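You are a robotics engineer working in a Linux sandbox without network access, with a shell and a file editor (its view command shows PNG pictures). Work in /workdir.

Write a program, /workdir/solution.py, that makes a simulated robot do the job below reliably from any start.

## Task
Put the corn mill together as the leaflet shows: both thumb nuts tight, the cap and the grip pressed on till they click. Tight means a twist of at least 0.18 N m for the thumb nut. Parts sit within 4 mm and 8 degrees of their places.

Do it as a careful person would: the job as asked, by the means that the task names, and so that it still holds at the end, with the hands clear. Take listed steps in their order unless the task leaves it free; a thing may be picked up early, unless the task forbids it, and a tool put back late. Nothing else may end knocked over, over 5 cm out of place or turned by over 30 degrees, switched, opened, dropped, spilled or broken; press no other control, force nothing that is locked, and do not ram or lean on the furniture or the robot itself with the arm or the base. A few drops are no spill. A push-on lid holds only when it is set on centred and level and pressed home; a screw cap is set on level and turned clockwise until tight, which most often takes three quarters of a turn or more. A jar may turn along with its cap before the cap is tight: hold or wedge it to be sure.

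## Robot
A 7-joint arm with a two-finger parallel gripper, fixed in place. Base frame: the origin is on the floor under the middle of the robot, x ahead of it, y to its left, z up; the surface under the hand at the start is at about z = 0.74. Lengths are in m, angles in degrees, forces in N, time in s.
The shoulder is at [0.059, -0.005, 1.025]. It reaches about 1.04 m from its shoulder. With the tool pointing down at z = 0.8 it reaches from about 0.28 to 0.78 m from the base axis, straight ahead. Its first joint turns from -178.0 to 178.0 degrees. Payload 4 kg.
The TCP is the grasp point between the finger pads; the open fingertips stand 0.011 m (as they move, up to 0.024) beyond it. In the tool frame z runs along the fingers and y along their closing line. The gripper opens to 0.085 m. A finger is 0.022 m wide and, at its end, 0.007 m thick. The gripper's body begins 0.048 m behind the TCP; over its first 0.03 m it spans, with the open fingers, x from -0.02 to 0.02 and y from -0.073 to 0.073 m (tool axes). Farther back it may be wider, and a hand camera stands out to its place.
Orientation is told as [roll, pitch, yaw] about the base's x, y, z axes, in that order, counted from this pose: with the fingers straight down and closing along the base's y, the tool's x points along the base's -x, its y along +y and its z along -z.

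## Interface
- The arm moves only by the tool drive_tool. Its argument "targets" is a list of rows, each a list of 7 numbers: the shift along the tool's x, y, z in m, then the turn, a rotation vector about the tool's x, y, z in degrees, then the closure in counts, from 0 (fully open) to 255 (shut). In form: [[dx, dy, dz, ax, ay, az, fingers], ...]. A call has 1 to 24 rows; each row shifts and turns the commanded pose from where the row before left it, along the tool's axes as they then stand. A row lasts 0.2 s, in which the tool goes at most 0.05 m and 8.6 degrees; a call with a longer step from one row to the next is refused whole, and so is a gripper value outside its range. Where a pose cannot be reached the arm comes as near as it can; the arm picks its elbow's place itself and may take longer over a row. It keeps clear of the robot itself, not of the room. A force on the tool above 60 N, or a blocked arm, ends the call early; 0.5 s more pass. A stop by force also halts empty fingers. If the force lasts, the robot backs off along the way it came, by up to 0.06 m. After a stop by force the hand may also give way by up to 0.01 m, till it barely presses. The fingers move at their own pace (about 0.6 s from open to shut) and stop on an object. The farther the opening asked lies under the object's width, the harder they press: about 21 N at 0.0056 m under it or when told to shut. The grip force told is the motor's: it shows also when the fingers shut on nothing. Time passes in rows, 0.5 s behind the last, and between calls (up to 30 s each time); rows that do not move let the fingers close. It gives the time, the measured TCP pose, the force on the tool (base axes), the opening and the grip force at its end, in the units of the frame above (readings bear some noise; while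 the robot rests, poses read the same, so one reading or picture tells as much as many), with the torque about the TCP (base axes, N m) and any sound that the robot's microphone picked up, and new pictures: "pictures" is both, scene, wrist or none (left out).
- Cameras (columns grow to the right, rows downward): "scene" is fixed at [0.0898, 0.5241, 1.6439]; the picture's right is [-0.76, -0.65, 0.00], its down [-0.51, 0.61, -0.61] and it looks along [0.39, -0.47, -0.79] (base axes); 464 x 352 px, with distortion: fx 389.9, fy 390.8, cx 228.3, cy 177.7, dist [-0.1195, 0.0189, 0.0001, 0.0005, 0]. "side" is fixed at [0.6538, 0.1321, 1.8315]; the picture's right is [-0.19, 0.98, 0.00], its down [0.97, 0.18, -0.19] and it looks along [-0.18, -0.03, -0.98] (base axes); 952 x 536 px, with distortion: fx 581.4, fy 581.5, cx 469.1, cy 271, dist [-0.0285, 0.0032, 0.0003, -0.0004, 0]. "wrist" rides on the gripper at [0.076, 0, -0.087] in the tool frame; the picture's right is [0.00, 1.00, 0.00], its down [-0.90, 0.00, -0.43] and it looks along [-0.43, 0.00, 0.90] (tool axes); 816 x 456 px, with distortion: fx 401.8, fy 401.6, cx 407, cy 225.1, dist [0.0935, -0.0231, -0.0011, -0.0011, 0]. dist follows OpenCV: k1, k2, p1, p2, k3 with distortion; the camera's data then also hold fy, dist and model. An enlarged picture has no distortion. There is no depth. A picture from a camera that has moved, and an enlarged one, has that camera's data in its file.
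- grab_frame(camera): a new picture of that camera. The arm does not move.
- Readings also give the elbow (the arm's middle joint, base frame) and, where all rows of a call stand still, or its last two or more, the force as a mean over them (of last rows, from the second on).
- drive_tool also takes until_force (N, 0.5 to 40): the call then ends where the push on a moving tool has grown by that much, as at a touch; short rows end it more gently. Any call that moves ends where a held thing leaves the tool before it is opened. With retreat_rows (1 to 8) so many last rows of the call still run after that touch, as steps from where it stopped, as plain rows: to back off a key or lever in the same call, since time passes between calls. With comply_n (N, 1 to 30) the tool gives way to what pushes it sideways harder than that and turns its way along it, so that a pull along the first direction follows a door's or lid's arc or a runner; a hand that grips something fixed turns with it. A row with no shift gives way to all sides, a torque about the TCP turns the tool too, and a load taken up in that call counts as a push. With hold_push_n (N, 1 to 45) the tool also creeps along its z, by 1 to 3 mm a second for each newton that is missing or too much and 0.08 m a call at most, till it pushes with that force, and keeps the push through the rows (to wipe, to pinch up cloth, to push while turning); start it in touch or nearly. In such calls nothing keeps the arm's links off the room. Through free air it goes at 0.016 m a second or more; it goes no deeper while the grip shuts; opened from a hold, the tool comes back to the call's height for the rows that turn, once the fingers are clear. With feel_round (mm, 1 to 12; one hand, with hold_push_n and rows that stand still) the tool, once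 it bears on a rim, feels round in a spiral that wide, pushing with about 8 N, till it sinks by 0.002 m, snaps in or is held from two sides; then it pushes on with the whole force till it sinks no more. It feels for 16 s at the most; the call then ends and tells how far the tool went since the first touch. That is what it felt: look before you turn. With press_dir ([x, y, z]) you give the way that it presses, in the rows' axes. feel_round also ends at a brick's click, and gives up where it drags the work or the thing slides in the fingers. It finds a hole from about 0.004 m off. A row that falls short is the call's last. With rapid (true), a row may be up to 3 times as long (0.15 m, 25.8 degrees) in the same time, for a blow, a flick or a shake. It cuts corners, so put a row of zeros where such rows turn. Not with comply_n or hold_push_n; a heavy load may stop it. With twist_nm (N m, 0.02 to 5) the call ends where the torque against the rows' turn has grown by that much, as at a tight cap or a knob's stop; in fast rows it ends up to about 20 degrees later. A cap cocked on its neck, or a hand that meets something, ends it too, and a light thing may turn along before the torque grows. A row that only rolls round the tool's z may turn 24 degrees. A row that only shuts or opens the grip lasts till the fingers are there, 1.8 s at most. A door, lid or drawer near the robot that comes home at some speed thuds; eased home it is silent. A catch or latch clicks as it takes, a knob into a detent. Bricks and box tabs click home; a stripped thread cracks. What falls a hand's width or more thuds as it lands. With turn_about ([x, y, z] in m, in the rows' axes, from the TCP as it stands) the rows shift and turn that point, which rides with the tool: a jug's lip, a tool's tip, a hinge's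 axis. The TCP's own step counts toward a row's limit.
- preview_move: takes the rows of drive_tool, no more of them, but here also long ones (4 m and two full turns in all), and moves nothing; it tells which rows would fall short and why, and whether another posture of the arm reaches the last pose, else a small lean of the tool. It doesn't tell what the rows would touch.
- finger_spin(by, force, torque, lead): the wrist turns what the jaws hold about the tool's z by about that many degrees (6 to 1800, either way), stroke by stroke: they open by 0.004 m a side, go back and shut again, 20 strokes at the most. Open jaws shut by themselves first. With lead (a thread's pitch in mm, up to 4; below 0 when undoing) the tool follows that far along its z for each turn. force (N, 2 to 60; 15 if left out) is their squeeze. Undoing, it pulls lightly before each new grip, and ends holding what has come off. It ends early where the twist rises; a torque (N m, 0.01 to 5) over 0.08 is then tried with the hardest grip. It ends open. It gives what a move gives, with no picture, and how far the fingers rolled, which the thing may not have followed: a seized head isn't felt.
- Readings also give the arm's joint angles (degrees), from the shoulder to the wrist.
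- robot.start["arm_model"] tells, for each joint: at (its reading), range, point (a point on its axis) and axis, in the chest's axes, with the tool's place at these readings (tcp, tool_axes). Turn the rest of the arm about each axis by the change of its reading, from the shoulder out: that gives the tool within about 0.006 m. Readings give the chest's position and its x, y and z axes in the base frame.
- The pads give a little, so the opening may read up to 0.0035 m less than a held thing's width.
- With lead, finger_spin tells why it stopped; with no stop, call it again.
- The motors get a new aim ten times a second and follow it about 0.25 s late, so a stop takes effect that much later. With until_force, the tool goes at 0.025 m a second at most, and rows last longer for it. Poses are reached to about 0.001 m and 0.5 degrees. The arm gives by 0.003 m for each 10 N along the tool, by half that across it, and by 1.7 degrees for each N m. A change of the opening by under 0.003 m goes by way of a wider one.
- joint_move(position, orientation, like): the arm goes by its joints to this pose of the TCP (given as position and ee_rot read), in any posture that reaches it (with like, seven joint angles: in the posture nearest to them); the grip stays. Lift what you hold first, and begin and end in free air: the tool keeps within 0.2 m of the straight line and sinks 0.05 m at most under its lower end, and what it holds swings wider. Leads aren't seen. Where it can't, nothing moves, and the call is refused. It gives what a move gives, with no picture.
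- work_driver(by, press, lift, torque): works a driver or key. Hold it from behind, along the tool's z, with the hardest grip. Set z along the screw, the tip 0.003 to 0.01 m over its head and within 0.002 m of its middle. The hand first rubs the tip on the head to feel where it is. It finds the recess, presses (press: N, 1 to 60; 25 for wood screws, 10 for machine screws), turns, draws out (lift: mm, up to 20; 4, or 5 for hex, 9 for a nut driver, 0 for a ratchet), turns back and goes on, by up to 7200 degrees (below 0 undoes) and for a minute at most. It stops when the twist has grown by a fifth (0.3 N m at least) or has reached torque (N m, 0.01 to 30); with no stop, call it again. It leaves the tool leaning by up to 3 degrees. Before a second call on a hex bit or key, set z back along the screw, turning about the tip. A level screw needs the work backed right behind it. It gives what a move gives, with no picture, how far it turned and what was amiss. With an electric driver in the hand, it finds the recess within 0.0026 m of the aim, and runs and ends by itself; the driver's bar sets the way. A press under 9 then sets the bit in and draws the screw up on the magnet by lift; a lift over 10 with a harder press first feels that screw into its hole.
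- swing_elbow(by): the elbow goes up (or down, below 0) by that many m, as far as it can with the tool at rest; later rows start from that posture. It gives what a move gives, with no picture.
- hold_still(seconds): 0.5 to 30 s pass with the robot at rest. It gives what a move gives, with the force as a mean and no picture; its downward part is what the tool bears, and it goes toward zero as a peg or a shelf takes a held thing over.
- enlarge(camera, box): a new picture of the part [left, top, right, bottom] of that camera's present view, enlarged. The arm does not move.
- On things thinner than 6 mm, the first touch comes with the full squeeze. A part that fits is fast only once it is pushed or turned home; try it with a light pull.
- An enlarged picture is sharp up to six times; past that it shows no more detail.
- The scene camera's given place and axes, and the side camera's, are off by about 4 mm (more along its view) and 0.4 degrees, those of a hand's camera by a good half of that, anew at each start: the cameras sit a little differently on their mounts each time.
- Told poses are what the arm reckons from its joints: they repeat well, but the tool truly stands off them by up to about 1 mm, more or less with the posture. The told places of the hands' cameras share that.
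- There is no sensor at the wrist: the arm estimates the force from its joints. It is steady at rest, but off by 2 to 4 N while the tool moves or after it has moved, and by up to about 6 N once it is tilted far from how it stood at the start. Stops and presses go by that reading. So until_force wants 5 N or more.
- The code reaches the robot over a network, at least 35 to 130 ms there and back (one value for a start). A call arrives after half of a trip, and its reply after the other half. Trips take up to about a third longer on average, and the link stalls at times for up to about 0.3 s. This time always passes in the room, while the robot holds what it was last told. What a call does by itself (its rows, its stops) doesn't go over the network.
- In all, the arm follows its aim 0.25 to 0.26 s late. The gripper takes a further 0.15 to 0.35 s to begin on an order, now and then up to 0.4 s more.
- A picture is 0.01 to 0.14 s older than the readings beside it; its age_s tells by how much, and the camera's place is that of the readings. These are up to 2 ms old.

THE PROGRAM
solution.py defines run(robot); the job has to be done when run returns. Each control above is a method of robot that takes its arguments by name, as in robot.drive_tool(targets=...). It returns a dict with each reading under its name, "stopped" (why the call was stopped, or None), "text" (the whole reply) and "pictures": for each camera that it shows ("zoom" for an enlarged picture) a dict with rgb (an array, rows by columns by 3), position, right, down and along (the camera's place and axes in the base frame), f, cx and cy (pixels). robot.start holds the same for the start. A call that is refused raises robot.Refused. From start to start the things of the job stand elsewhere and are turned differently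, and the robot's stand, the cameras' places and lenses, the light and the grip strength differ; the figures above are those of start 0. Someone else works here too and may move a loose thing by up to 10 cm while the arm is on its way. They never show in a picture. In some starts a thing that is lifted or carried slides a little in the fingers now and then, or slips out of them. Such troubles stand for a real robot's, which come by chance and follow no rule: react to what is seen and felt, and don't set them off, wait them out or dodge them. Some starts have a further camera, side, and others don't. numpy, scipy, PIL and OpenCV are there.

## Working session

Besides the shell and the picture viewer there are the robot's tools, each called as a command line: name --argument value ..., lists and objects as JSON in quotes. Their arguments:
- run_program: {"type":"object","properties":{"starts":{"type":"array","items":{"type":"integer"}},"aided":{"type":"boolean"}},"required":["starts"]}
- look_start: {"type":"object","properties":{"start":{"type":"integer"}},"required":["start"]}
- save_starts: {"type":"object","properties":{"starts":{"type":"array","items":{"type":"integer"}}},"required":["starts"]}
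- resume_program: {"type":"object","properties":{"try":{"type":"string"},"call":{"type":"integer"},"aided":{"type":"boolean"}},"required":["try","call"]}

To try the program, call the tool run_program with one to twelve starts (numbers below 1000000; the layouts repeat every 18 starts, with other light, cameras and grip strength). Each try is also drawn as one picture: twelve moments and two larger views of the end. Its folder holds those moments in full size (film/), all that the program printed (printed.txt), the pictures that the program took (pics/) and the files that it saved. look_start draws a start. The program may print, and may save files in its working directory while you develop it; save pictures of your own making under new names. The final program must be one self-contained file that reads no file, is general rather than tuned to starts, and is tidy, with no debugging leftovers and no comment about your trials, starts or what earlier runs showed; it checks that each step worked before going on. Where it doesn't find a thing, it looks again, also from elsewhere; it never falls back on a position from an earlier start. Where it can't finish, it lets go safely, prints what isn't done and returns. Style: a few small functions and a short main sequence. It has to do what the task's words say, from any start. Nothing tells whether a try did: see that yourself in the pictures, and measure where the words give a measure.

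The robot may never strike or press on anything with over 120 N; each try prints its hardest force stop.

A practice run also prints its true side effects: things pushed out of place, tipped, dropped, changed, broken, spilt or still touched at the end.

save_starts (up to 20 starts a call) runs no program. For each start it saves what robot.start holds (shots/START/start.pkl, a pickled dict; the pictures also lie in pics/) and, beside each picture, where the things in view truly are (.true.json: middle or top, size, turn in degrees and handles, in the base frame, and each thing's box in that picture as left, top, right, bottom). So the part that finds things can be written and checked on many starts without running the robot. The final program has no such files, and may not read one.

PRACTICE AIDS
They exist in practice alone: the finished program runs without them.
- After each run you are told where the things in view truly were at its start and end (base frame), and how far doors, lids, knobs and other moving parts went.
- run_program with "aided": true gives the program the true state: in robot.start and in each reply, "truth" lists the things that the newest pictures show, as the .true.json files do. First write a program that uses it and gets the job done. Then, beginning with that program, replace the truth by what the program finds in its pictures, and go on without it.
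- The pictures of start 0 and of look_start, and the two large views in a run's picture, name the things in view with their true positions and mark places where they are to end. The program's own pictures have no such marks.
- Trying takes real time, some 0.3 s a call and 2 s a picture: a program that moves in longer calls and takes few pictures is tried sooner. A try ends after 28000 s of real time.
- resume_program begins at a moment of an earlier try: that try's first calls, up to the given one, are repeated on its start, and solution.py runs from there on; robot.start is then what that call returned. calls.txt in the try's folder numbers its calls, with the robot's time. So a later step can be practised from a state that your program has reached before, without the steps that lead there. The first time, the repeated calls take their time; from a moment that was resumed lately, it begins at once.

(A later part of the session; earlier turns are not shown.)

```bash
cd /workdir && cat src/50_bench.py src/55_look.py
```

```text
# ---------------------------------------------------------------- the bench: what stands where, and ways round it

HOVER = 0.02
Plan = collections.namedtuple("Plan", "cost grasp start spare goal")


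class Bench:
    def __init__(self, robot):
        self.robot, self.arm, self.mount, self.lens = robot, Arm(robot), Mount(), robot.start["pictures"]["wrist"]
        self.mill, self.parts = Thing("mill", BODY, "grey", 180), mill_parts()
        self.leaflet, self.boards = Thing("leaflet", LEAFLET, "grey"), [Thing("board", BOARD, "wood", 90) for _ in "ab"]
        self.leaflet.rests, self.napkin = tipped(X, -30), Thing("napkin", None, "red")
        self.tower = Thing("tower", TOWER, "grey")
        self.scenery, self.footing = [self.leaflet, self.napkin, self.tower, *self.boards], []
        self.held, self.hold, self.grasp, self.refused = None, None, None, []

    def loose(self):
        return [part for part in self.parts if not part.mounted]

    def shift_mill(self, T):
        for part in self.parts:
            if part.mounted:
                part.T = T @ inverse(self.mill.T) @ part.T
        self.mill.T = T

    def standing(self, *without):
        return [t for t in [self.mill, *self.parts, *self.scenery]
                if t.T is not None and t is not self.held and t not in without]

    def others(self, *without):
        return [(t.shape, t.T) for t in self.standing(*without)]

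    def gap(self, shape, T, limit, without=(), table=True):
        """How near (m) a posed shape comes to the table and the things on it, up to the limit."""
        back = inverse(T)
        gap = min(limit, apply(T, shape.hull)[:, 2].min() - TABLE) if table else limit
        things = self.standing(*without)
        reach = shape.distance(apply(back, np.array([t.middle for t in things]))) if things else []
        for thing, distance in zip(things, reach):
            if distance < thing.shape.radius + gap:
                gap = thing.shape.gap_to(apply(inverse(thing.T) @ T, shape.cloud), gap) if thing in self.scenery \
                    else shape.gap_to(apply(back @ thing.T, thing.shape.cloud), gap)
        return gap

    def passes(self, path, margin, floor=TABLE):
        """Whether the hand and its load keep the margin from everything, and stay over the floor level."""
        widths = {round(self.arm.width)} | (set() if self.held else {round(self.arm.opening)})
        bodies = [(hand(w), np.eye(4)) for w in widths] + ([(self.held.shape, self.hold)] if self.held else [])
        return all(self.arm.strain(T) < 1.35 and apply(T @ offset, shape.hull)[:, 2].min() > floor
                   and self.gap(shape, T @ offset, margin) >= margin for T in path for shape, offset in bodies)

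    def raised(self, T, level):
        """The pose lifted toward a level as far as the joints allow, and drawn in as far as the reach asks."""
        arm, inward = self.arm, unit((self.arm.shoulder - T[:3, 3]) * [1, 1, 0])
        for height in np.linspace(max(level - T[2, 3], 0), 0, 9):
            lifted = shifted(T, height * Z)
            while arm.joints(lifted)[1] > arm.upper + arm.fore - 0.012:
                lifted = shifted(lifted, 0.005 * inward)
            if arm.strain(lifted) < 1.2:
                break
        return lifted

    def routes(self, start, end):
        """Lists of poses in the air to sweep through, the lowest and most direct first."""
        def drawn_in(T, level):
            yaw = heading(swing(T[:3, 2], -Z) @ T[:3, 1]) - 90
            spot = self.arm.shoulder * [1, 1, 0] + 0.45 * unit((T[:3, 3] - self.arm.shoulder) * [1, 1, 0])
            return pose(spot + level * Z, turn(Z, yaw) @ DOWN)

        for detour in (False, True):
            for level in np.arange(min(start[2, 3], end[2, 3]), 1.25, 0.025):
                a, b = self.raised(start, level), self.raised(end, level)
                yield [a, drawn_in(a, level), drawn_in(b, level), b] if detour else [a, b]

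    def way_to(self, T):
        """The stops of the best free route to a pose."""
        start = self.arm.aim
        for margin, floor in ((0.02, 0.035 if self.held else 0.1), (0.006, 0.02)):
            for stops in self.routes(start, T):
                slanted = [p for a, b in ((stops[0], start), (stops[-1], T)) for p in line(a, b, 0.02)[:-1]
                           if np.linalg.norm((a - b)[:2, 3]) > 0.012]
                if self.passes(self.arm.sweep(stops, 0.025, 10), margin, TABLE + floor) and self.passes(slanted, 3 * MM):
                    return stops
        raise Trouble("no free way for the hand")

    def travel(self, T, opening=None):
        """Goes to a pose in free air, over whatever stands between; the fingers take a new opening on the way."""
        arm, start, before = self.arm, self.arm.aim, self.arm.opening
        arm.opening = after = before if opening is None else opening
        far = np.linalg.norm(T[:3, 3] - start[:3, 3]) > 0.1 or angle_of(inverse(start) @ T) > 20
        if not far and self.passes(line(start, T, 0.01, 4)[:-1], 3 * MM):
            return arm.move(T)
        stops = self.way_to(T)
        path = line(start, stops[0], 0.04)
        if after != before:
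            arm.opening = before
            arm.follow(path)
            arm.opening, path = after, []
        path += [stops[0]] + arm.sweep(stops, *((0.04, 8) if self.held else (0.09, 18))) + [stops[-1]]
        arm.follow(path + line(stops[-1], T, 0.04), **({} if self.held else {"rapid": True}))

    def picture(self, points=None, margin=0.01):
        """A new picture from the hand, enlarged on the points."""
        box = [0, 0, *self.lens["rgb"].shape[1::-1]]
        if points is not None:
            local = apply(inverse(self.arm.pose @ CAMERA), points)
            pixels = local[:, :2] / local[:, 2:] * self.lens["f"] + [self.lens["cx"], self.lens["cy"]]
            rim = margin * self.lens["f"] / local[:, 2].min()
            size = np.array(box[2:])
            low, high = np.clip(pixels.min(0) - rim, 0, size), np.clip(pixels.max(0) + rim, 0, size)
            half = size / 2 * np.clip(((high - low) / size).max(), 0.2, 1)
            middle = np.clip((low + high) / 2, half, size - half)
            box = [int(v) for v in (*(middle - half), *(middle + half))]
        view = View(self.robot.enlarge(camera="wrist", box=box)["pictures"]["zoom"], self.mount)
        view.tool = pose(self.arm.pose[:3, 3], view.told[:3, :3] @ CAMERA[:3, :3].T)
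        view.told = view.tool @ CAMERA
        view.covers = [(hand(round(self.arm.width)), view.tool)]
        return view

    # ------------------------------------------------------------ choosing grasps

    def pose_cost(self, T):
        tilt = np.degrees(np.arccos(np.clip(-T[2, 2], -1, 1)))
        strain = self.arm.strain(T) if tilt < 62 else 1
        return 1.5 * strain ** 2 + (tilt / 40) ** 2 + (tilt / 55) ** 4 if strain < 1 else np.inf

    def room_cost(self, thing, T, width, ways, spare):
        """The cost of the hand's nearness to things while it holds at T, and opens by spare mm a side."""
        wide, gap = min(round(width + 2 * spare), 85), 6 * MM
        for shape, at in [(hand(wide), T), (hand(round(width)), T)] + [(hand(wide), shifted(T, w)) for w in ways]:
            gap = self.gap(shape, at, gap, [thing], table=False)
            low = apply(at, shape.hull)[:, 2].min() - TABLE
            if min(gap, low) < 1.2 * MM:
                return np.inf
        return 2 * (1 - gap / (6 * MM)) ** 2

    def best(self, thing, width, tools, ways, spares, bound):
        """The cheapest of the tool poses at which to hold a thing: (cost, its index, spare)."""
        choice = (bound, None, None)
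        costs = [self.pose_cost(T) if abs(T[2, 1]) < 0.5 else np.inf for T in tools]
        for i in np.argsort(costs):
            for spare, extra in spares:
                if costs[i] + extra < choice[0]:
                    path = ways(tools[i])
                    if all(self.arm.strain(shifted(tools[i], w)) < 1 for w in path):
                        cost = costs[i] + extra + self.room_cost(thing, tools[i], width, path, spare)
                        choice = min(choice, (cost, i, spare), key=lambda c: c[0])
        return choice

    def best_place(self, thing, grasp, goals, entry, bound=np.inf):
        """The cheapest of the goals for a thing held by this grasp: (cost, goal or None)."""
        def ways(T):
            return [-s * T[:3, 2] for s in (0.015, 0.04)] + [(entry + HOVER * Z) * s for s in (0.15, 0.3, 0.6, 1)]

        cost, index, _ = self.best(thing, grasp.width, [T @ grasp.T for T in goals], ways, [(2.5, 0)], bound)
        return cost, None if index is None else goals[index]

    def plan(self, thing, goals, entry=0 * Z, lean=90, bound=14):
        """The cheapest way to take a thing to one of the goals, or None."""
        def ways(T):
            return [-s * T[:3, 2] for s in (0.012, 0.03, 0.06)] + [0.02 * Z]

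        choice, starts = None, thing.alike(thing.T)
        for grasp in thing.grasps:
            if grasp.cost < bound and abs(grasp.lean) <= lean:
                taking, index, spare = self.best(thing, grasp.width, [T @ grasp.take for T in starts], ways,
                                                 [(7, 0), (3.5, 0.6)], bound - grasp.cost)
                if index is not None and hand(min(round(grasp.width + 2 * spare), 85)).gap_to(
                        apply(inverse(grasp.take), thing.shape.cloud), MM) >= MM:
                    putting, goal = self.best_place(thing, grasp, goals, entry, bound - grasp.cost - taking)
                    if goal is not None:
                        bound = grasp.cost + taking + putting
                        choice = Plan(bound, grasp, starts[index], spare, goal)
        return choice


# ---------------------------------------------------------------- finding things

FLAT = spread([4, 4, 0.2], [0.05, 0.05, 3])
FREE = spread([4, 4, 3], [7, 7, 4])

# Rounds of pictures from above: azimuths, and the camera's distance from the shoulder and its height.
ROUNDS = [((35, 15, -5, -25, -45, -65), 0.49, 1.30), ((-75, -55, -35, -15, 5, 25, 45), 0.36, 1.27),
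          ((40, 12, -16, -44, -72), 0.62, 1.20)]


def level_under(bench, points):
    level = np.full(len(points), TABLE)
    for board in bench.boards:
        if board.T is not None:
            over = (np.abs(apply(inverse(board.T), points)[:, :2]) < BOARD.high[:2] - MM).all(1)
            level[over] = TABLE + BOARD.high[2]
    return level


def levels_near(bench, spot, reach=0.012):
    return np.unique(level_under(bench, spot + reach * np.array([turn(Z, a) @ X for a in range(0, 360, 30)])))


def leanings(bench, thing, T):
    """The poses in which a thing near T may lean on the edge of a board."""
    found, middle = [], apply(T, thing.shape.middle)
    for side in (side for board in bench.boards if board.T is not None for side in board.alike(board.T)):
        out, along, _ = (apply(inverse(side) @ T, thing.shape.hull) - BOARD.high * X).T
        if out.min() < 8 * MM and out.max() > -4 * MM and np.abs(along).min() < BOARD.high[1]:
            for angle in (6, 15, 24) if thing.shape.radius > 0.04 else (15, 30, 45):
                leaned = pose(middle, turn(side[:3, 1], angle)) @ shifted(T, -middle)
                points = apply(leaned, thing.shape.cloud)
                found.append(shifted(leaned, Z * (level_under(bench, points) - points[:, 2]).max()))
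    return found


def showing(thing, T, views):
    """The three nearest of the views that show a thing at T."""
    views = [v for v in views if v.shows(apply(T, thing.shape.hull[::5])).mean() > 0.4]
    return sorted(views, key=lambda v: np.linalg.norm(v.T[:3, 3] - T[:3, 3]))[:3]


def refit(bench, thing, T, views):
    """Fits a thing near T to pictures from above: (pose, score)."""
    views = showing(thing, T, views)
    return fit(thing.shape, T, views, FLAT, (4, 2, 1), bench.others(thing, *bench.boards)) if views else (T, 0)


def likeliest(bench, survey, thing):
    """The pose that the survey suggests for a thing, or None."""
    loose, found = thing in bench.parts, []
    taken = [(b.middle, 0.2) for b in bench.boards if b.T is not None and thing in bench.boards]
    for rest, level in itertools.product(range(len(thing.rests)), (0, BOARD.high[2]) if loose else (0,)):
        for score, T in survey.proposals(thing, rest, TABLE + level, 10):
            middle = apply(T, thing.shape.middle)
            if loose:
                score -= 0.1 * (rest > 0) + 2 * max(np.linalg.norm(middle - bench.mill.middle) - 0.5, 0)
                score -= 0.15 * (np.abs(levels_near(bench, middle) - TABLE - level).min() > MM)
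            if all(np.linalg.norm(spot - middle) > room for spot, room in taken + thing.misses):
                found.append((score, T))
    found.sort(key=lambda c: -c[0])
    best = (0.8 if loose else 1.0, None)
    for score, T in (c for c in found[:7] if c[0] > found[0][0] - 0.3):
        T, matched = refit(bench, thing, T, survey.views)
        best = max(best, (score + matched, T), key=lambda c: c[0])
    return best[1]


def locate(bench, views):
    """Gives a rough pose to each thing that has none; what is known hides its place from the rest."""
    survey, hiding = Survey(views), []
    order = sorted(bench.parts, key=lambda p: (p.T is None, p.name == "spindle", -p.shape.radius))
    for thing in [bench.leaflet, bench.mill, bench.napkin, *bench.boards, *order]:
        if thing.T is None:
            survey.cover(hiding)
            hiding = []
            if thing is bench.napkin:
                thing.shape, thing.T = survey.napkin()
            else:
                thing.T = likeliest(bench, survey, thing)
        if thing is bench.mill and thing.T is None:
            return
        if thing.T is not None and thing not in bench.boards:
            hiding.append((thing.shape, thing.T))


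def guesses(bench, thing, T, middle):
    """The poses in which a thing may lie that was seen from afar, turned about as in T, with its middle there."""
    if thing.shape.radius < 0.04:
        turns = [turn(Z, a) @ R for R in thing.rests for a in range(0, 360, 360 if abs(R[2, 2]) > 0.99 else 30)]
    else:
        turns = [T[:3, :3], turn(Z, 180) @ T[:3, :3]][:1 + (thing.period == 360)]
    flat = [thing.resting(R, middle, level) for level in levels_near(bench, middle) for R in turns]
    return flat + [T for start in flat[:1 + (thing.period == 360)] for T in leanings(bench, thing, start)]


def best_fit(bench, thing, starts, views):
    """The best of the fits from these poses: (pose, score). Things that float or sink into a board score less."""
    others = bench.others(thing, *bench.boards)

    def judged(start, reaches):
        T, matched = fit(thing.shape, start, views, FREE, reaches, others)
        gap = bench.gap(thing.shape, T, 0.02, [t for t in bench.standing() if t not in bench.boards])
        return T, matched - 40 * max(abs(gap) - 2 * MM, 0)

    rough = sorted((judged(T, (4, 2.5, 1.2)) for T in starts), key=lambda c: -c[1])
    T, score = max((judged(T, (2, 1, 0.6, 0.4)) for T, _ in rough[:3]), key=lambda c: c[1])
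    up = T[:3, :3] @ min((R[2] for R in thing.rests), key=lambda up: between(T[:3, :3] @ up, Z))
    if between(up, Z) < 4:
        middle, bottom = apply(T, thing.shape.middle), apply(T, thing.shape.hull)[:, 2].min()
        level = min(levels_near(bench, middle), key=lambda z: abs(z - bottom))
        flat, matched = fit(thing.shape, thing.resting(swing(up, Z) @ T[:3, :3], middle, level), views, FLAT,
                            (1.5, 0.7, 0.4), others)
        if matched > score - 0.04:
            return flat, matched
    return T, score


def look_at(bench, points, distance, wish, margin=0.025):
    """A picture of the points from that distance; wish gives the cost of the camera's orientation."""
    arm, middle, choices = bench.arm, (points.min(0) + points.max(0)) / 2, []
    for slant, azimuth in [(0, 0), *itertools.product((22, 42), range(0, 360, 30))]:
        for roll in range(0, 360, 30):
            R = turn(Z, azimuth) @ turn(Y, slant) @ turn(Z, roll) @ DOWN
            T = pose(middle - distance * R[:, 2], R) @ inverse(CAMERA)
            choices.append((bench.pose_cost(T) + angle_of(inverse(arm.aim) @ T) / 120 + wish(R), T))
    for cost, T in sorted(choices, key=lambda c: c[0]):
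        if cost < np.inf and bench.passes([T], 0.03, TABLE + 0.145):
            bench.travel(T)
            return bench.picture(points, margin)
    raise Trouble("no place to look from")


def two_looks(bench, points, distance=0.33):
    first = look_at(bench, points, distance, lambda R: abs(between(R[:, 2], -Z) - 22) / 50)
    return [first, look_at(bench, points, distance, lambda R: max(0, 40 - between(R[:, 2], first.T[:3, 2])) / 10)]


def inspect(bench, part):
    """Looks closely at a roughly found part; it may turn out to be its like, or nothing."""
    rough, middle, views = part.T, part.middle, two_looks(bench, apply(part.T, part.shape.hull))
    kinds = {p.shape: p for p in [*bench.loose(), part] if p is part or p.tint == part.tint == "brass" and not p.score}
    part.T = None
    (T, score), found = max(((best_fit(bench, p, guesses(bench, p, rough, middle), views), p) for p in kinds.values()),
                            key=lambda c: c[0][1])
    note(bench, f"inspect {part.name}: {found.name} {score:.2f} at {T[:3, 3].round(3)} tilt {tilt_of(T):.0f}")
    if score < (0.38 if found.name in ("spindle", "drawer") else 0.5):
        part.misses.append((middle, 0.02))
    else:
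        part.T, found.T, found.score = found.T, T, score
        bench.footing.append(T[:3, 3])


def openness(bench, T, views):
    """Above zero if the drawer's opening shows where it would with the mill at T, below zero if a wall does."""
    contrasts = []
    for view in views:
        reds = []
        for xs in ((-20, -10, 0, 10, 20), (-55, -45, -38, 38, 45, 55)):
            points = apply(T, np.array([(x, -60.5, z) for x in xs for z in range(18, 44, 4)]) * MM)
            seen = view.shows(points, [(BODY, T), *bench.others(bench.mill)])
            if seen.mean() > 0.4 and between(view.T[:3, 3] - points[0], -T[:3, 1]) < 78:
                reds.append(np.median(sample(view.rgb, view.project(points[seen])[0])[:, 0]) + 8.0)
        if len(reds) == 2:
            contrasts.append(np.log(reds[1] / reds[0]) - 0.3)
    return np.median(contrasts) if contrasts else 0


def inspect_mill(bench):
    """Finds the mill's exact pose and its front from three sides, and corrects the camera's mount on the way."""
    mill, views = bench.mill, []
    for way in ((0, -1, -1), (0, 0, -1), (0, 1, -1)):
        def wish(R):
            return between(R[:, 2], mill.T[:3, :3] @ way) / 15 + sum(
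                max(0, 80 - between(R[:, 0], v.T[:3, 0])) / 40 for v in views)
        views.append(look_at(bench, apply(mill.T, BODY.hull), 0.36, wish, 0.015))
    T, score = fit(BODY, mill.T, views, FLAT, (5, 3, 1.5, 0.7, 0.4), bench.others(mill), learn=True)
    fronts = [(openness(bench, side, views), side) for side in mill.alike(T)]
    note(bench, f"mill {score:.2f} at {T[:3, 3].round(4)} {heading(T[:3, 0]):.1f} {[round(f[0], 2) for f in fronts]}")
    if score < 0.4 or not (bench.parts[0].mounted or abs(fronts[0][0] - fronts[1][0]) > 0.1):
        raise Trouble("the mill does not show clearly")
    bench.shift_mill(T if bench.parts[0].mounted else max(fronts, key=lambda f: f[0])[1])
    mill.score = score


def overhead(bench, azimuth, distance, height):
    """The tool pose for a picture of the table from above."""
    R = turn(Z, azimuth) @ turn(Y, -7) @ turn(Z, 90) @ DOWN
    return pose(bench.arm.shoulder * [1, 1, 0] + turn(Z, azimuth) @ [distance, 0, height], R) @ inverse(CAMERA)


def forget_moved(bench, views):
    """Drops the poses of the things that the views do not show in their places."""
    for thing in bench.standing(bench.leaflet, bench.napkin, *(p for p in bench.parts if p.mounted)):
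        T, matched = refit(bench, thing, thing.T, views)
        if showing(thing, T, views) and (matched < 0.3 or np.linalg.norm(T[:3, 3] - thing.T[:3, 3]) > 5 * MM):
            note(bench, f"forgetting {thing.name} {matched:.2f}")
            thing.T = thing.score = None


def search(bench, wanted):
    """Looks over the table, round after round, till the mill and the wanted parts are found."""
    views, before = [], bench.mill.T
    for part in bench.parts:
        part.misses = []
    for azimuths, distance, height in ROUNDS:
        for azimuth in azimuths:
            bench.travel(overhead(bench, azimuth, distance, height), OPEN)
            views.append(bench.picture())
        if len(views) == len(azimuths):
            forget_moved(bench, views)
        for _ in range(2):
            locate(bench, views)
            if bench.mill.T is None:
                break
            if not bench.mill.score:
                if before is not None:
                    now, bench.mill.T = bench.mill.T, before
                    bench.shift_mill(min(bench.mill.alike(now), key=lambda T: angle_of(inverse(before) @ T)))
                inspect_mill(bench)
            while rough := [p for p in bench.loose() if p.T is not None and not p.score]:
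                inspect(bench, min(rough, key=lambda p: np.linalg.norm(p.middle - bench.arm.aim[:3, 3])))
            if all(part.score for part in wanted):
                return
    missing = [t.name for t in (bench.mill, *wanted) if not t.score]
    if not bench.mill.score or not wanted[0].score:
        raise Trouble(f"not found: {', '.join(missing)}")


def unwind(bench):
    """Lifts the hand, and takes it over the table in the arm's usual posture."""
    arm, T = bench.arm, overhead(bench, ROUNDS[0][0][0], *ROUNDS[0][1:])
    arm.move(bench.raised(arm.aim, 1.12))
    try:
        arm.unwind(T)
    except Trouble:
        arm.unroll()
        bench.travel(T)


def calibrate(bench):
    """Corrects the camera's mount by how it sees the finger pads."""
    arm = bench.arm
    arm.opening = OPEN
    unwind(bench)
    view = bench.picture()
    view.covers = []
    fit(pads(arm.width), view.tool, [view], spread(0.01, 0.01), (4, 3, 2, 1, 0.5, 0.4), learn=True)
```

```bash
cd /workdir && cat src/60_handle.py src/80_main.py my/devtail.py my/build.sh my/ed.py
```

```text
# ---------------------------------------------------------------- taking and putting

def forget(thing):
    thing.T, thing.score, thing.mounted = None, None, False


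def pick_up(bench, part, plan):
    """Takes a part as planned, after a last look at it. Returns the plan's goal."""
    arm, grasp, part.T = bench.arm, plan.grasp, plan.start
    depth = fingertip(grasp.width) * MM - apply(inverse(grasp.take), part.shape.hull)[:, 2].min()
    bench.travel(bench.raised(backed(part.T @ grasp.take, max(0.06, depth + 0.012)), 0),
                 min(grasp.width + 2 * plan.spare, OPEN))
    view = bench.picture(apply(part.T, part.shape.hull), 0.02)
    T, matched = fit(part.shape, part.T, [view], spread([3, 3, 0.3], [0.3, 0.3, 3]), others=bench.others(part))
    note(bench, f"pick {part.name} cost {plan.cost:.1f} lean {grasp.lean} seen {matched:.2f}/{part.score:.2f} {((T - part.T)[:3, 3] / MM).round(1)}")
    if matched < 0.55 * part.score:
        forget(part)
        raise Trouble(f"the {part.name} is not where it was")
    part.T, tool = T, T @ grasp.take
    for T in (backed(tool, 0.022), tool):
        if arm.feel(T, 8, 5 * MM) and np.linalg.norm(arm.pose[:3, 3] - tool[:3, 3]) > 2.5 * MM:
            forget(part)
            raise Trouble(f"the fingers met something on their way to the {part.name}")
        arm.settle(T, within=0.5 * MM)
    arm.fingers(0)
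    bench.grasp = grasp
    if not holding(bench) or arm.width > grasp.width + 2.5:
        note(bench, f" width {arm.width:.1f}")
        forget(part)
        raise Trouble(f"the fingers did not shut on the {part.name} as they should")
    bench.held, bench.hold = part, inverse(grasp.T)
    arm.move(shifted(arm.aim, 0.02 * Z), 0.01)
    return plan.goal


def holding(bench):
    return bench.arm.width > max(0.7 * bench.grasp.width - 1.5, 1.5) and bench.arm.reading["grip_force"] > 8


def check_hold(bench, view):
    """Finds how the part lies in the fingers, also if it has slid or turned in them."""
    part, pinch = bench.held, view.tool @ pose((fingertip(bench.arm.width) - 6) * MM * Z)

    def tried(slip, loose, reaches):
        start = pinch @ slip @ inverse(pinch) @ view.tool @ bench.hold
        return fit(part.shape, start, [view], loose, reaches, bench.others(), view.tool[:3, :3],
                   pivot=apply(inverse(start), pinch[:3, 3]))

    if not holding(bench):
        raise Trouble(f"the {part.name} has left the fingers")
    T, matched = tried(np.eye(4), spread([1.2, 0.3, 0.7], [0.3, 1.5, 0.3]), (2, 1, 0.5, 0.3))
    first = better = matched
    if matched < 0.8 * part.score:
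        slips = [pose([x * MM, 0, z * MM], turn(Y, a)) for x in (-4, 0, 4) for z in (-2, 3, 8) for a in (-20, -8, 0, 8, 20)]
        slid, better = max((tried(slip, spread([3, 0.3, 3], [0.3, 6, 0.3]), (3, 1.5, 0.7, 0.4)) for slip in slips),
                           key=lambda c: c[1])
        if better > matched + 0.17:
            T, matched = slid, better
    change = inverse(view.tool) @ T @ inverse(bench.hold)
    note(bench, f" hold {first:.2f} {better:.2f} w {bench.arm.width:.1f} {(change[:3, 3] / MM).round(1)} {np.degrees(rotvec(change[:3, :3])).round(1)}")
    if matched > 0.3:
        bench.hold = inverse(view.tool) @ T


def hover(bench, goal, entry):
    """Holds the part clear of its goal, and sees how it lies in the fingers. Returns the picture of both."""
    part = bench.held
    bench.travel(shifted(goal, entry + HOVER * Z) @ inverse(bench.hold))
    view = bench.picture(np.vstack([apply(T, part.shape.hull) for T in (bench.arm.pose @ bench.hold, goal)]), 0.025)
    check_hold(bench, view)
    view.covers.append((part.shape, view.tool @ bench.hold))
    return view


def insist_on_grasp(bench):
    """Objects to a part that has slid too far in the fingers to be fitted."""
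    part, slip = bench.held, bench.grasp.T @ bench.hold
    aside = np.linalg.norm(slip[:2, 3])
    if tilt_of(slip) > (7 if part.lean else 4) or aside > (7 if part.lean else 2) * MM:
        raise Trouble(f"the {part.name} has slid in the fingers")


def aim_at(bench, goal, base, view):
    """The goal on a base, as the base's place in the picture has it."""
    loose = spread([1.2, 1.2, 0.2], [0.05, 0.05, 0.3 if base is bench.mill else 3])
    T, matched = fit(base.shape, base.T, [view], loose, (2, 1, 0.5, 0.3), bench.others(base))
    note(bench, f" base {matched:.2f} {((T - base.T)[:3, 3] / MM).round(1)}")
    if matched < 0.3:
        bench.mill.score = None
        raise Trouble(f"the {base.name} is not where it was")
    return T @ inverse(base.T) @ goal


def lower(bench, goal, heights, up=Z, beyond=7 * MM):
    """Lowers the held part till it rests, taking aim anew over each height. Returns how far over the goal it is."""
    arm, tool = bench.arm, goal @ inverse(bench.hold)
    for height in heights:
        if arm.feel(shifted(tool, (height + 4 * MM) * up), step=5 * MM):
            break
        arm.settle(shifted(tool, (height + 4 * MM) * up), bench.hold[:3, 3])
    else:
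        arm.feel(shifted(tool, -beyond * up))
    note(bench, f" down {(((arm.pose @ bench.hold) - goal)[:3, 3] / MM).round(1)}")
    return (arm.pose @ bench.hold - goal)[:3, 3] @ up


def let_go(bench):
    arm, part = bench.arm, bench.held
    part.T, bench.held = arm.pose @ bench.hold, None
    arm.fingers(min(bench.grasp.width + 6, OPEN))
    arm.feel(backed(arm.aim, 0.02), 12, 5 * MM)
    arm.move(bench.raised(backed(arm.aim, 0.045), 0), 0.02)


def put_down(bench, goal):
    """Sets the held part on the table at the goal, and looks how it came to rest."""
    part = bench.held
    hover(bench, goal, 0 * Z)
    if abs(lower(bench, goal, [0.002], beyond=0.02)) > 0.017:
        bench.refused.append((PILLAR, pose(goal[:3, 3])))
        raise Trouble(f"the {part.name} found no level place")
    let_go(bench)
    view = bench.picture(apply(goal, part.shape.hull), 0.02)
    part.T, matched = fit(part.shape, goal, [view], FLAT, others=bench.others(part))
    note(bench, f" put {matched:.2f} {((part.T - goal)[:3, 3] / MM).round(1)}")
    if matched < 0.8 * part.score or tilt_of(goal) > 10:
        part.score = None
        inspect(bench, part)


def in_the_way(shape, T, zones, margin):
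    return any(zone.gap_to(apply(inverse(place) @ T, shape.cloud), margin) < margin for zone, place in zones)


def free_spots(bench, part, zones):
    """Spots on the table in easy reach, outside the zones; the roomiest and handiest come first."""
    known = np.vstack([apply(t.T, t.shape.hull) for t in bench.standing()] + bench.footing)
    table, spots = cv2.boxPoints(cv2.minAreaRect(np.float32(known[:, :2]))), []
    for reach, azimuth in itertools.product(np.arange(0.34, 0.65, 0.02), range(-85, 60, 3)):
        spot = bench.arm.shoulder * [1, 1, 0] + turn(Z, azimuth) @ [reach, 0, TABLE]
        if cv2.pointPolygonTest(table, tuple(spot[:2]), True) > 0 and len(levels_near(bench, spot, 0.025)) == 1:
            room = min([bench.gap(PILLAR, pose(spot), 0.09, [part, *bench.boards], False)] +
                       [0.03 + zone.gap_to(apply(inverse(T), spot + PILLAR.cloud), 1) for zone, T in zones])
            if room > 0.042:
                spots.append((2 * abs(reach - 0.48) + 0.4 * np.linalg.norm(spot - part.middle) - 6 * room, spot))
    return [spot for _, spot in sorted(spots, key=lambda c: c[0])]


def free_places(bench, part, zones, rest=np.eye(3)):
    """Poses in which a part rests level and clear of everything, on a few spots."""
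    def fits(T):
        points = apply(T, part.shape.hull)
        rim = np.vstack([points + 0.008 * way for way in (X, -X, Y, -Y)])
        return np.ptp(level_under(bench, rim)) == 0 and not in_the_way(part.shape, T, zones, 0.014) \
            and bench.gap(part.shape, T, 0.03, [part, *bench.boards], False) >= 0.03

    places, used = [], []
    for spot in free_spots(bench, part, zones):
        if len(used) < 4 and all(np.linalg.norm(spot - other) > 0.07 for other in used):
            turned = (part.resting(turn(Z, yaw) @ rest, spot, levels_near(bench, spot)[0]) for yaw in range(0, 360, 30))
            if found := list(filter(fits, turned)):
                places += found
                used.append(spot)
    return places


def halfway_places(bench, part, zones, goals):
    """Poses in which a part lies so that it can go on to one of the goals."""
    now, found = part.T, []
    for rest in part.rests[1:]:
        for part.T in free_places(bench, part, zones, rest):
            if len(found) < 8 and (plan := bench.plan(part, goals)):
                found.append((plan.cost, part.T))
    part.T = now
    return [T for _, T in sorted(found, key=lambda c: c[0])[:4]]


def set_aside(bench, part, zones=()):
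    """Stands a part upright on a free place, or lays it halfway there, or moves a neighbour that hems it in."""
    zones = [*zones, *bench.refused, *drawer_way(bench, bench.mill.T)]
    places = free_places(bench, part, zones)
    plan = bench.plan(part, places)
    if not plan and tilt_of(part.T) > 50:
        plan = bench.plan(part, halfway_places(bench, part, zones, places))
    if plan:
        return put_down(bench, pick_up(bench, part, plan))
    gaps = [(p.shape.distance(apply(inverse(p.T), part.middle)), p) for p in bench.loose() if p.score and p is not part]
    for gap, neighbour in sorted(gaps, key=lambda c: c[0]):
        around = Shape([rod(part.shape.radius / MM + 80, -50, 100)]), pose(part.middle)
        if gap < part.shape.radius + 0.08 and (
                plan := bench.plan(neighbour, free_places(bench, neighbour, [*zones, around]))):
            return put_down(bench, pick_up(bench, neighbour, plan))
    raise Trouble(f"no way to take hold of the {part.name}")


def fetch(bench, part, goals, entry):
    """Takes a part so that it can go to one of the goals, by way of a free place if it lies badly. Returns that goal."""
    for dearest in (6, 8, 8, 8, 8):
        if not part.score:
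            search(bench, [part])
        if plan := bench.plan(part, goals, entry, part.lean, dearest):
            return pick_up(bench, part, plan)
        set_aside(bench, part)
    raise Trouble(f"no grasp takes the {part.name} to its place")


def recover(bench):
    """Gets the hand empty and clear of everything after a trouble."""
    arm, part = bench.arm, bench.held
    if part and holding(bench):
        arm.move(bench.raised(arm.aim, arm.aim[2, 3] + 0.04), 0.01)
        grasp, zones = Grasp(inverse(bench.hold), bench.grasp.width, 0, 0), bench.refused + drawer_way(bench, bench.mill.T)
        goals = (bench.best_place(part, grasp, free_places(bench, part, zones, rest), 0 * Z)[1] for rest in part.rests)
        put_down(bench, next((goal for goal in goals if goal is not None), part.T))
    else:
        if part:
            forget(part)
        bench.held = None
        arm.fingers(min(max(arm.width + 6, arm.opening), OPEN))
        arm.feel(backed(arm.aim, 0.02), 12, 5 * MM)
    arm.move(bench.raised(arm.aim, 1.06))
    if arm.twisted():
        note(bench, f"TWISTED {arm.reading['joint angles']}")
        unwind(bench)


# ---------------------------------------------------------------- the job

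def note(bench, text):
    print(f"[{bench.arm.reading['t']:.0f}] {text}")


def clear_hand(bench):
    """Recovers from a trouble; if the held part finds no place, it is lowered till it rests and let go."""
    for last in (False, False, True):
        try:
            if last and bench.held:
                bench.arm.feel(shifted(bench.arm.aim, -0.3 * Z), step=5 * MM)
                part = bench.held
                let_go(bench)
                forget(part)
            return recover(bench)
        except Trouble as trouble:
            note(bench, f"TROUBLE in recovery: {trouble}")


def complete(bench, part):
    """Puts one part in its place, looking anew after each trouble. Returns whether that worked."""
    bench.arm.clicked = False
    for _ in range(7):
        try:
            if not (bench.mill.score and part.score):
                search(bench, bench.loose() if not bench.footing else [part])
            STEPS.get(part.name, set_on)(bench, part)
            return True
        except Trouble as trouble:
            note(bench, f"TROUBLE {trouble}")
            clear_hand(bench)
    return False


def run(robot):
    bench = Bench(robot)
    calibrate(bench)
    for index, part in enumerate(bench.parts):
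        if not complete(bench, part):
            print("Not done:", ", ".join(p.name for p in bench.parts[index:]))
            break
    else:
        print("The mill is put together.")
    clear_hand(bench)


# ---- development only
import pickle, time, traceback
_complete = complete
_log = open("log.txt", "w")


def note(bench, text):
    print(f"[{bench.arm.reading['t']:.0f}] {text}", file=_log, flush=True)
    if text.startswith(("TROUBLE", "TWISTED")):
        print(f"[{bench.arm.reading['t']:.0f}] {text[:90]}")


def snapshot(bench):
    things = [bench.mill, *bench.parts, *bench.scenery]
    return dict(things=[(t.T, t.score, t.mounted) for t in things], mount=(bench.mount.T, bench.mount.stiff),
                napkin=None if bench.napkin.shape is None else bench.napkin.shape.solids[0].outline / MM,
                footing=bench.footing, aim=bench.arm.aim, opening=bench.arm.opening, t=bench.arm.reading["t"],
                start={k: v for k, v in bench.robot.start.items() if k != "pictures"},
                lens={k: (v.shape if k == "rgb" else v) for k, v in bench.lens.items()})


def complete(bench, part):
    pickle.dump(snapshot(bench), open(f"state{bench.parts.index(part)}.pkl", "wb"))
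    note(bench, f"== {part.name} cpu {time.process_time():.0f} q {bench.arm.reading['joint angles']}")
    try:
        return _complete(bench, part)
    except Exception:
        print(traceback.format_exc()[-700:])
        raise
#!/bin/bash
# build.sh extra files...
cd /workdir; cat src/[0-8]*.py "$@" > solution.py; python3 -m py_compile solution.py
def sub(f,a,b,n=1):
    f=f if '/' in f else __import__('glob').glob(f'/workdir/src/{f}*.py')[0]
    s=open(f).read(); assert s.count(a)>=1,(f,a); open(f,'w').write(s.replace(a,b) if n==0 else s.replace(a,b,n))
def span(f,a,b,new):
    """replace from the start of a up to (not including) b"""
    f=f if '/' in f else __import__('glob').glob(f'/workdir/src/{f}*.py')[0]
    s=open(f).read(); i=s.index(a); j=s.index(b,i+1) if b else len(s); open(f,'w').write(s[:i]+new+s[j:])
```

```bash
cd /workdir && cat src/70_steps.py
```

```text
# ---------------------------------------------------------------- the steps of the leaflet

DRAWER_WAY = Shape([Box(-35, 35, -200, -75, 12.5, 90), Box(-60, 60, -180, -75, 15, 90), Box(-85, 85, -215, -75, 58, 200)])
DRAWER_OUT, DRAWER_RUN = 0.04, 0.068
SAG = pose(R=turn(Y, 2.3))


def drawer_way(bench, T):
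    """The room that the drawer and the hand still need in front of the mill at T."""
    return [] if bench.parts[0].mounted else [(DRAWER_WAY, T)]


def upright(T, point, yaw):
    """The pose of the tool pointing down at a point (mm) of the frame T."""
    return T @ pose(np.array(point) * MM, turn(Z, yaw) @ DOWN)


def blocking(things, zones, margin):
    return [t for t in things if t.T is not None and in_the_way(t.shape, t.T, zones, margin)]


def hemmed_in(bench):
    """The parts that the hand would hardly get at once the mill has grown."""
    bench.tower.T = bench.mill.T
    found = [p for p in bench.loose() if p.home[2, 3] > 0.1 and p.score
             and np.linalg.norm(p.middle - bench.mill.middle) < 0.26 and not bench.plan(p, p.alike(p.T), bound=6)]
    bench.tower.T = None
    return found


def workable(bench, T, strain):
    """Whether the hand reaches all places of the mill at T with this little strain, and the drawer has its way."""
    tops = [[bench.arm.strain(upright(T, (x, 0, z), yaw)) for yaw in range(0, 360, 45)]
            for x, z in ((-POST, 215), (POST, 215), (CRANK_ARM, 260))]
    front = [[max(bench.arm.strain(upright(T, (0, y, 60), yaw)) for y in (-165, -96)) for yaw in (90, -90)]]
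    return all(min(strains) < strain for strains in tops + front * len(drawer_way(bench, T))) \
        and not blocking([bench.leaflet, bench.napkin], drawer_way(bench, T), (0.8 - strain) * 0.03 + 0.002)


def tow_track(bench):
    """The poses along the shortest straight and free way to a handy place for the mill; none if it needs none."""
    start, parts = bench.mill.T, bench.standing(*bench.scenery)
    if workable(bench, start, 0.75):
        return []
    inward, tracks = heading(bench.arm.shoulder - start[:3, 3]), []
    for side in sorted(range(-75, 76, 5), key=abs):
        track = []
        for length in np.arange(0.01, 0.17, 0.01):
            track.append(shifted(start, turn(Z, inward + side) @ X * length))
            if bench.gap(BODY, track[-1], 0.01, parts, False) < min(0.008, 0.1 * length):
                break
            if workable(bench, track[-1], 0.4):
                tracks.append(track)
                break
    return min(tracks, key=len, default=[])


def tow(bench, shift):
    """Draws the mill along by shut fingers in its seat."""
    arm = bench.arm
    T = min((upright(bench.mill.T, (0, 0, 85 + fingertip(0)), yaw) for yaw in (0, 180)),
            key=lambda T: bench.pose_cost(T) + bench.pose_cost(shifted(T, shift)))
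    bench.travel(bench.raised(backed(T, 0.1), 0), 0)
    bench.mill.score = None
    if not arm.feel(T, 8, 5 * MM) or arm.pose[2, 3] < T[2, 3] + 3 * MM:
        arm.feel(shifted(T, shift + 0.03 * unit(shift)), 35, 4 * MM)
        note(bench, f" towed {((arm.pose - T)[:3, 3] / MM).round(1)} of {(shift / MM).round(1)} {arm.reading['force']} tilt {between(arm.pose[:3, 2], -Z):.1f}")
        bench.shift_mill(shifted(bench.mill.T, (arm.pose[:3, 3] - T[:3, 3]) * [1, 1, 0] - 0.02 * unit(shift)))
        arm.move(shifted(arm.aim, -0.012 * unit(shift)), 0.01)
    arm.move(bench.raised(backed(arm.aim, 0.11), 0), 0.02)
    inspect_mill(bench)


def make_room(bench):
    """Brings the mill within reach, and clears the drawer's way and the narrow places round the mill."""
    for _ in range(12):
        track = tow_track(bench)
        swept = [(BODY, T) for T in track]
        zones = drawer_way(bench, (track or [bench.mill.T])[-1])
        parts = blocking(bench.loose(), swept, 0.012) + blocking(bench.loose()[1:], zones, 0.003)
        parts += [p for p in blocking(bench.loose(), swept[-1:], 0.045) if not blocking([p], [(BODY, bench.mill.T)], 0.045)]
        note(bench, f"room: tow {len(track)} blocking {[p.name for p in parts]}")
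        if parts := parts or (not track and hemmed_in(bench)):
            set_aside(bench, parts[0], swept + zones)
        elif track:
            tow(bench, track[-1][:3, 3] - bench.mill.T[:3, 3])
        else:
            return
    raise Trouble("the drawer's way stays blocked")


def confirm(bench, part, home):
    """Checks by a picture that a part sits in its place, and counts it as mounted only then."""
    points, others = apply(home, part.shape.hull), bench.others(part)
    T, matched = fit(part.shape, home, [bench.picture(points, 0.02)], spread([1.5, 1.5, 0.3], [0.3, 0.3, 2]),
                     (2, 1, 0.5, 0.3), others)
    note(bench, f" confirm {matched:.2f} {((inverse(home) @ T)[:3, 3] / MM).round(1)} {angle_of(inverse(home) @ T):.1f}")
    if matched < 0.6 * part.score or np.linalg.norm(T[:3, 3] - home[:3, 3]) > 2.5 * MM:
        views = two_looks(bench, points, 0.27)
        starts = [shifted(home, height * MM * Z) for height in (0, 5, 10, 17, 25)]
        T, matched = max((fit(part.shape, T, views, FREE, (4, 2, 1, 0.5), others) for T in starts), key=lambda c: c[1])
        note(bench, f" again {matched:.2f} {((inverse(home) @ T)[:3, 3] / MM).round(1)} {angle_of(inverse(home) @ T):.1f}")
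        if matched < 0.5 * part.score:
            forget(part)
            raise Trouble(f"the {part.name} does not show in its place")
    part.T = T
    if np.linalg.norm(T[:3, 3] - home[:3, 3]) > 3.5 * MM or angle_of(inverse(home) @ T) > 6:
        raise Trouble(f"the {part.name} is not quite in its place")
    part.mounted = True


def seat(bench, part, base, home, short=4.5 * MM):
    """Fetches a part and lowers it to its home on the base, or at most short over it. Returns where that home is."""
    arm, up = bench.arm, home[:3, 2]
    goal = fetch(bench, part, part.alike(home), part.entry[0] * up)
    for dodge in (0 * X, 0 * X, *(turn(Z, a) @ X * 0.7 * MM for a in (0, 180, 90, 270))):
        view = hover(bench, goal, part.entry[0] * up)
        insist_on_grasp(bench)
        aim = aim_at(bench, goal, base, view)
        height = lower(bench, shifted(aim, dodge), part.entry, up, 7 * MM if base is bench.mill else 2 * MM)
        if -4.5 * MM < height < short or arm.clicked:
            return aim
        arm.move(shifted(arm.aim, (part.entry[0] + 0.012 - height) * up), 0.01)
    bench.mill.score = None
    raise Trouble(f"the {part.name} does not go down into its place")


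def set_on(bench, part, settling=np.eye(4)):
    home = seat(bench, part, bench.mill, bench.mill.T @ part.home)
    let_go(bench)
    confirm(bench, part, home @ settling)


def slide_in(bench, drawer):
    """Sets the drawer's end on the sill, slides it into its opening, and lets go of it there."""
    arm = bench.arm
    make_room(bench)
    out = -bench.mill.T[:3, 1]
    goal = fetch(bench, drawer, [shifted(bench.mill.T @ drawer.home, DRAWER_OUT * out + 2 * MM * Z)], DRAWER_RUN * out)
    hover(bench, goal, DRAWER_RUN * out)
    insist_on_grasp(bench)
    tool = goal @ inverse(bench.hold)
    before = shifted(tool, 0.062 * out + 3 * MM * Z)
    if not arm.feel(before, step=4 * MM):
        arm.settle(before, apply(bench.hold, DRAWER.high * Y))
        for inward, down in ((0, 5.5 * MM), (0.014, 0), (0.048, -2 * MM)):
            if arm.feel(shifted(arm.aim, -inward * out - down * Z), step=4 * MM) and inward:
                break
    note(bench, f" in {((inverse(goal) @ arm.pose @ bench.hold)[:3, 3] / MM).round(1)}")
    if np.linalg.norm(arm.pose[:3, 3] - tool[:3, 3]) > 0.012:
        arm.move(shifted(tool, DRAWER_RUN * out), 0.01)
        bench.mill.score = None
        raise Trouble("the drawer does not go into its opening")
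    let_go(bench)
    drawer.mounted = True


def fit_drawer(bench, drawer):
    arm = bench.arm
    if not drawer.mounted:
        slide_in(bench, drawer)
    start, end = min(([upright(bench.mill.T, (0, y, 46), yaw) for y in (-158, -90)] for yaw in (90, -90)),
                     key=lambda poses: sum(map(bench.pose_cost, poses)))
    bench.travel(bench.raised(backed(start, 0.06), 0), 0)
    pushed = not arm.feel(start, 8, 5 * MM) and arm.feel(end, 8, 3 * MM)
    reached = (inverse(bench.mill.T) @ arm.pose)[1, 3] / MM
    note(bench, f" pushed {reached:.1f}")
    arm.move(blend(arm.aim, start, 0.2), 0.01)
    arm.move(bench.raised(backed(arm.aim, 0.09), 0), 0.02)
    if not pushed or abs(reached + 96.5) > 3:
        bench.mill.score = None
        raise Trouble("the drawer is not pushed home")
    drawer.T = bench.mill.T @ drawer.home


def spin(bench, by, torque):
    """Turns the nut between the fingers on. Returns whether the twist has reached the torque."""
    stopped = bench.arm.call("finger_spin", by=by, force=15, torque=torque, lead=1) or ""
    bench.arm.aim, bench.arm.opening = bench.arm.pose, 42
    note(bench, f" spin {bench.arm.reading.get('fingers rolled')} {stopped}")
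    if stopped and "twist" not in stopped:
        raise Trouble(f"the nut does not turn on: {stopped}")
    return bool(stopped)


def fit_nut(bench, nut):
    arm = bench.arm
    if not nut.mounted:
        nut.T = seat(bench, nut, bench.mill, bench.mill.T @ nut.home, 7.8 * MM)
        bench.held, nut.mounted = None, True
        spin(bench, 360, 0.2)
    else:
        bench.travel(min((upright(nut.T, (0, 0, 70), yaw) for yaw in range(0, 360, 30)), key=bench.pose_cost), 42)
    for _ in range(8):
        T = pose(apply(nut.T, (4 + fingertip(28)) * MM * Z), swing(arm.aim[:3, 2], -Z) @ arm.aim[:3, :3])
        arm.feel(T, 10, 4 * MM)
        arm.settle(T, within=0.5 * MM)
        if tight := spin(bench, 720, 0.2):
            spin(bench, 60, 0.33)
            break
    arm.move(bench.raised(backed(arm.aim, 0.065), 0), 0.02)
    arm.unroll()
    if not tight:
        raise Trouble("the nut does not get tight")
    confirm(bench, nut, nut.T)


def square_spindle(bench):
    """Turns the spindle's square in line with the bar, by pinching it."""
    arm = bench.arm
    T = min((upright(bench.mill.T, (0, 0, 184 + fingertip(8)), yaw) for yaw in range(0, 360, 90)),
            key=lambda T: sum(bench.pose_cost(T @ pose(R=turn(Z, a))) for a in (0, 30)))
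    bench.travel(bench.raised(backed(T, 0.04), 0), 24)
    if not arm.feel(T, 8, 5 * MM):
        for _ in range(4):
            arm.settle(T)
            arm.fingers(0)
            note(bench, f" pinch {arm.width:.1f}")
            square = arm.width < 8.2
            arm.move(arm.aim @ pose(R=turn(Z, 0 if square else 27)))
            arm.fingers(24)
            arm.move(T)
            if square:
                return arm.move(bench.raised(backed(T, 0.04), 0), 0.02)
    raise Trouble("the spindle's square does not turn in line")


def fit_crank(bench, crank):
    square_spindle(bench)
    set_on(bench, crank, SAG)


def swing_crank(bench, T):
    crank, _, grip = bench.parts[7:]
    crank.T = T
    if grip.mounted:
        grip.T = T @ inverse(crank.home) @ grip.home


def inspect_crank(bench, crank):
    """Finds how far the mounted crank has swung from the bar, and how it sags."""
    home, views = bench.mill.T @ crank.home, two_looks(bench, apply(crank.T, CRANK.hull), 0.28)
    for yaws in ([heading((inverse(home) @ crank.T)[:3, 0])], range(-180, 180, 6)):
        T, matched = max((fit(CRANK, home @ pose(R=turn(Z, yaw)) @ SAG, views, spread([1, 1, 0.4], [1.5, 1.5, 4]),
                              (4, 2, 1, 0.5, 0.3), bench.others(crank), home[:3, :3], pivot=0 * Z)
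                          for yaw in yaws), key=lambda c: c[1])
        off = inverse(home) @ T
        note(bench, f" crank {matched:.2f} {(off[:3, 3] / MM).round(1)} {np.degrees(rotvec(off[:3, :3])).round(1)}")
        if matched > 0.45:
            swing_crank(bench, T)
            return heading(off[:3, 0])
    bench.mill.score = None
    raise Trouble("the crank does not show on the spindle")


def true_crank(bench, crank):
    """Swings the mounted crank in line with the bar if it is not, by a pinch on its arm."""
    arm = bench.arm
    for _ in range(10):
        swung = inspect_crank(bench, crank)
        if abs(swung) < 3.5:
            return
        step = np.clip(swung, -25, 25)
        line_up = bench.mill.T @ pose(R=turn(Z, swung - step))
        T = min((upright(line_up, (36, 0, 182 + fingertip(13)), yaw) for yaw in (0, 180)), key=bench.pose_cost)
        bench.travel(bench.raised(backed(T, 0.07), 0), 30 + 1.8 * abs(step))
        if not arm.feel(T, 8, 5 * MM):
            arm.settle(T)
            for opening in (*np.arange(arm.opening, 16, -8), 0, 26):
                arm.fingers(opening)
            swing_crank(bench, line_up @ crank.home @ SAG)
        arm.move(bench.raised(backed(T, 0.07), 0), 0.02)
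    raise Trouble("the crank does not swing in line")


def press_on(bench, part):
    """Sets the cap or the grip on its pin, and presses till it clicks."""
    arm, crank = bench.arm, bench.parts[7]
    true_crank(bench, crank)
    home = crank.T @ inverse(crank.home) @ part.home
    if part.name == "cap":
        home = pose(crank.T[:3, 3] + (part.home - crank.home)[:3, 3], bench.mill.T[:3, :3])
    if not part.mounted:
        arm.clicked = False
        home = seat(bench, part, crank, home, 5 * MM)
        for _ in range(6):
            if not arm.clicked:
                arm.drive([shifted(arm.aim, -1.5 * MM * Z)])
                note(bench, f" press {(((arm.pose @ bench.hold) - home)[:3, 3] / MM).round(1)} {arm.reading['force']} {arm.clicked}")
        let_go(bench)
        part.mounted = arm.clicked
        if not arm.clicked:
            confirm(bench, part, home)
    if not arm.clicked:
        top = part.shape.high[2] / MM + fingertip(0)
        T = min((upright(home, (0, 0, top), yaw) for yaw in range(0, 360, 30)), key=bench.pose_cost)
        bench.travel(bench.raised(backed(T, 0.02), 0), 0)
        arm.feel(backed(T, -0.008), 20, MM)
        arm.move(bench.raised(backed(T, 0.05), 0), 0.02)
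    if not arm.clicked:
        raise Trouble(f"the {part.name} has not clicked")
    if part.name == "grip":
        true_crank(bench, crank)


STEPS = {"drawer": fit_drawer, "nut": fit_nut, "crank": fit_crank, "cap": press_on, "grip": press_on}
```

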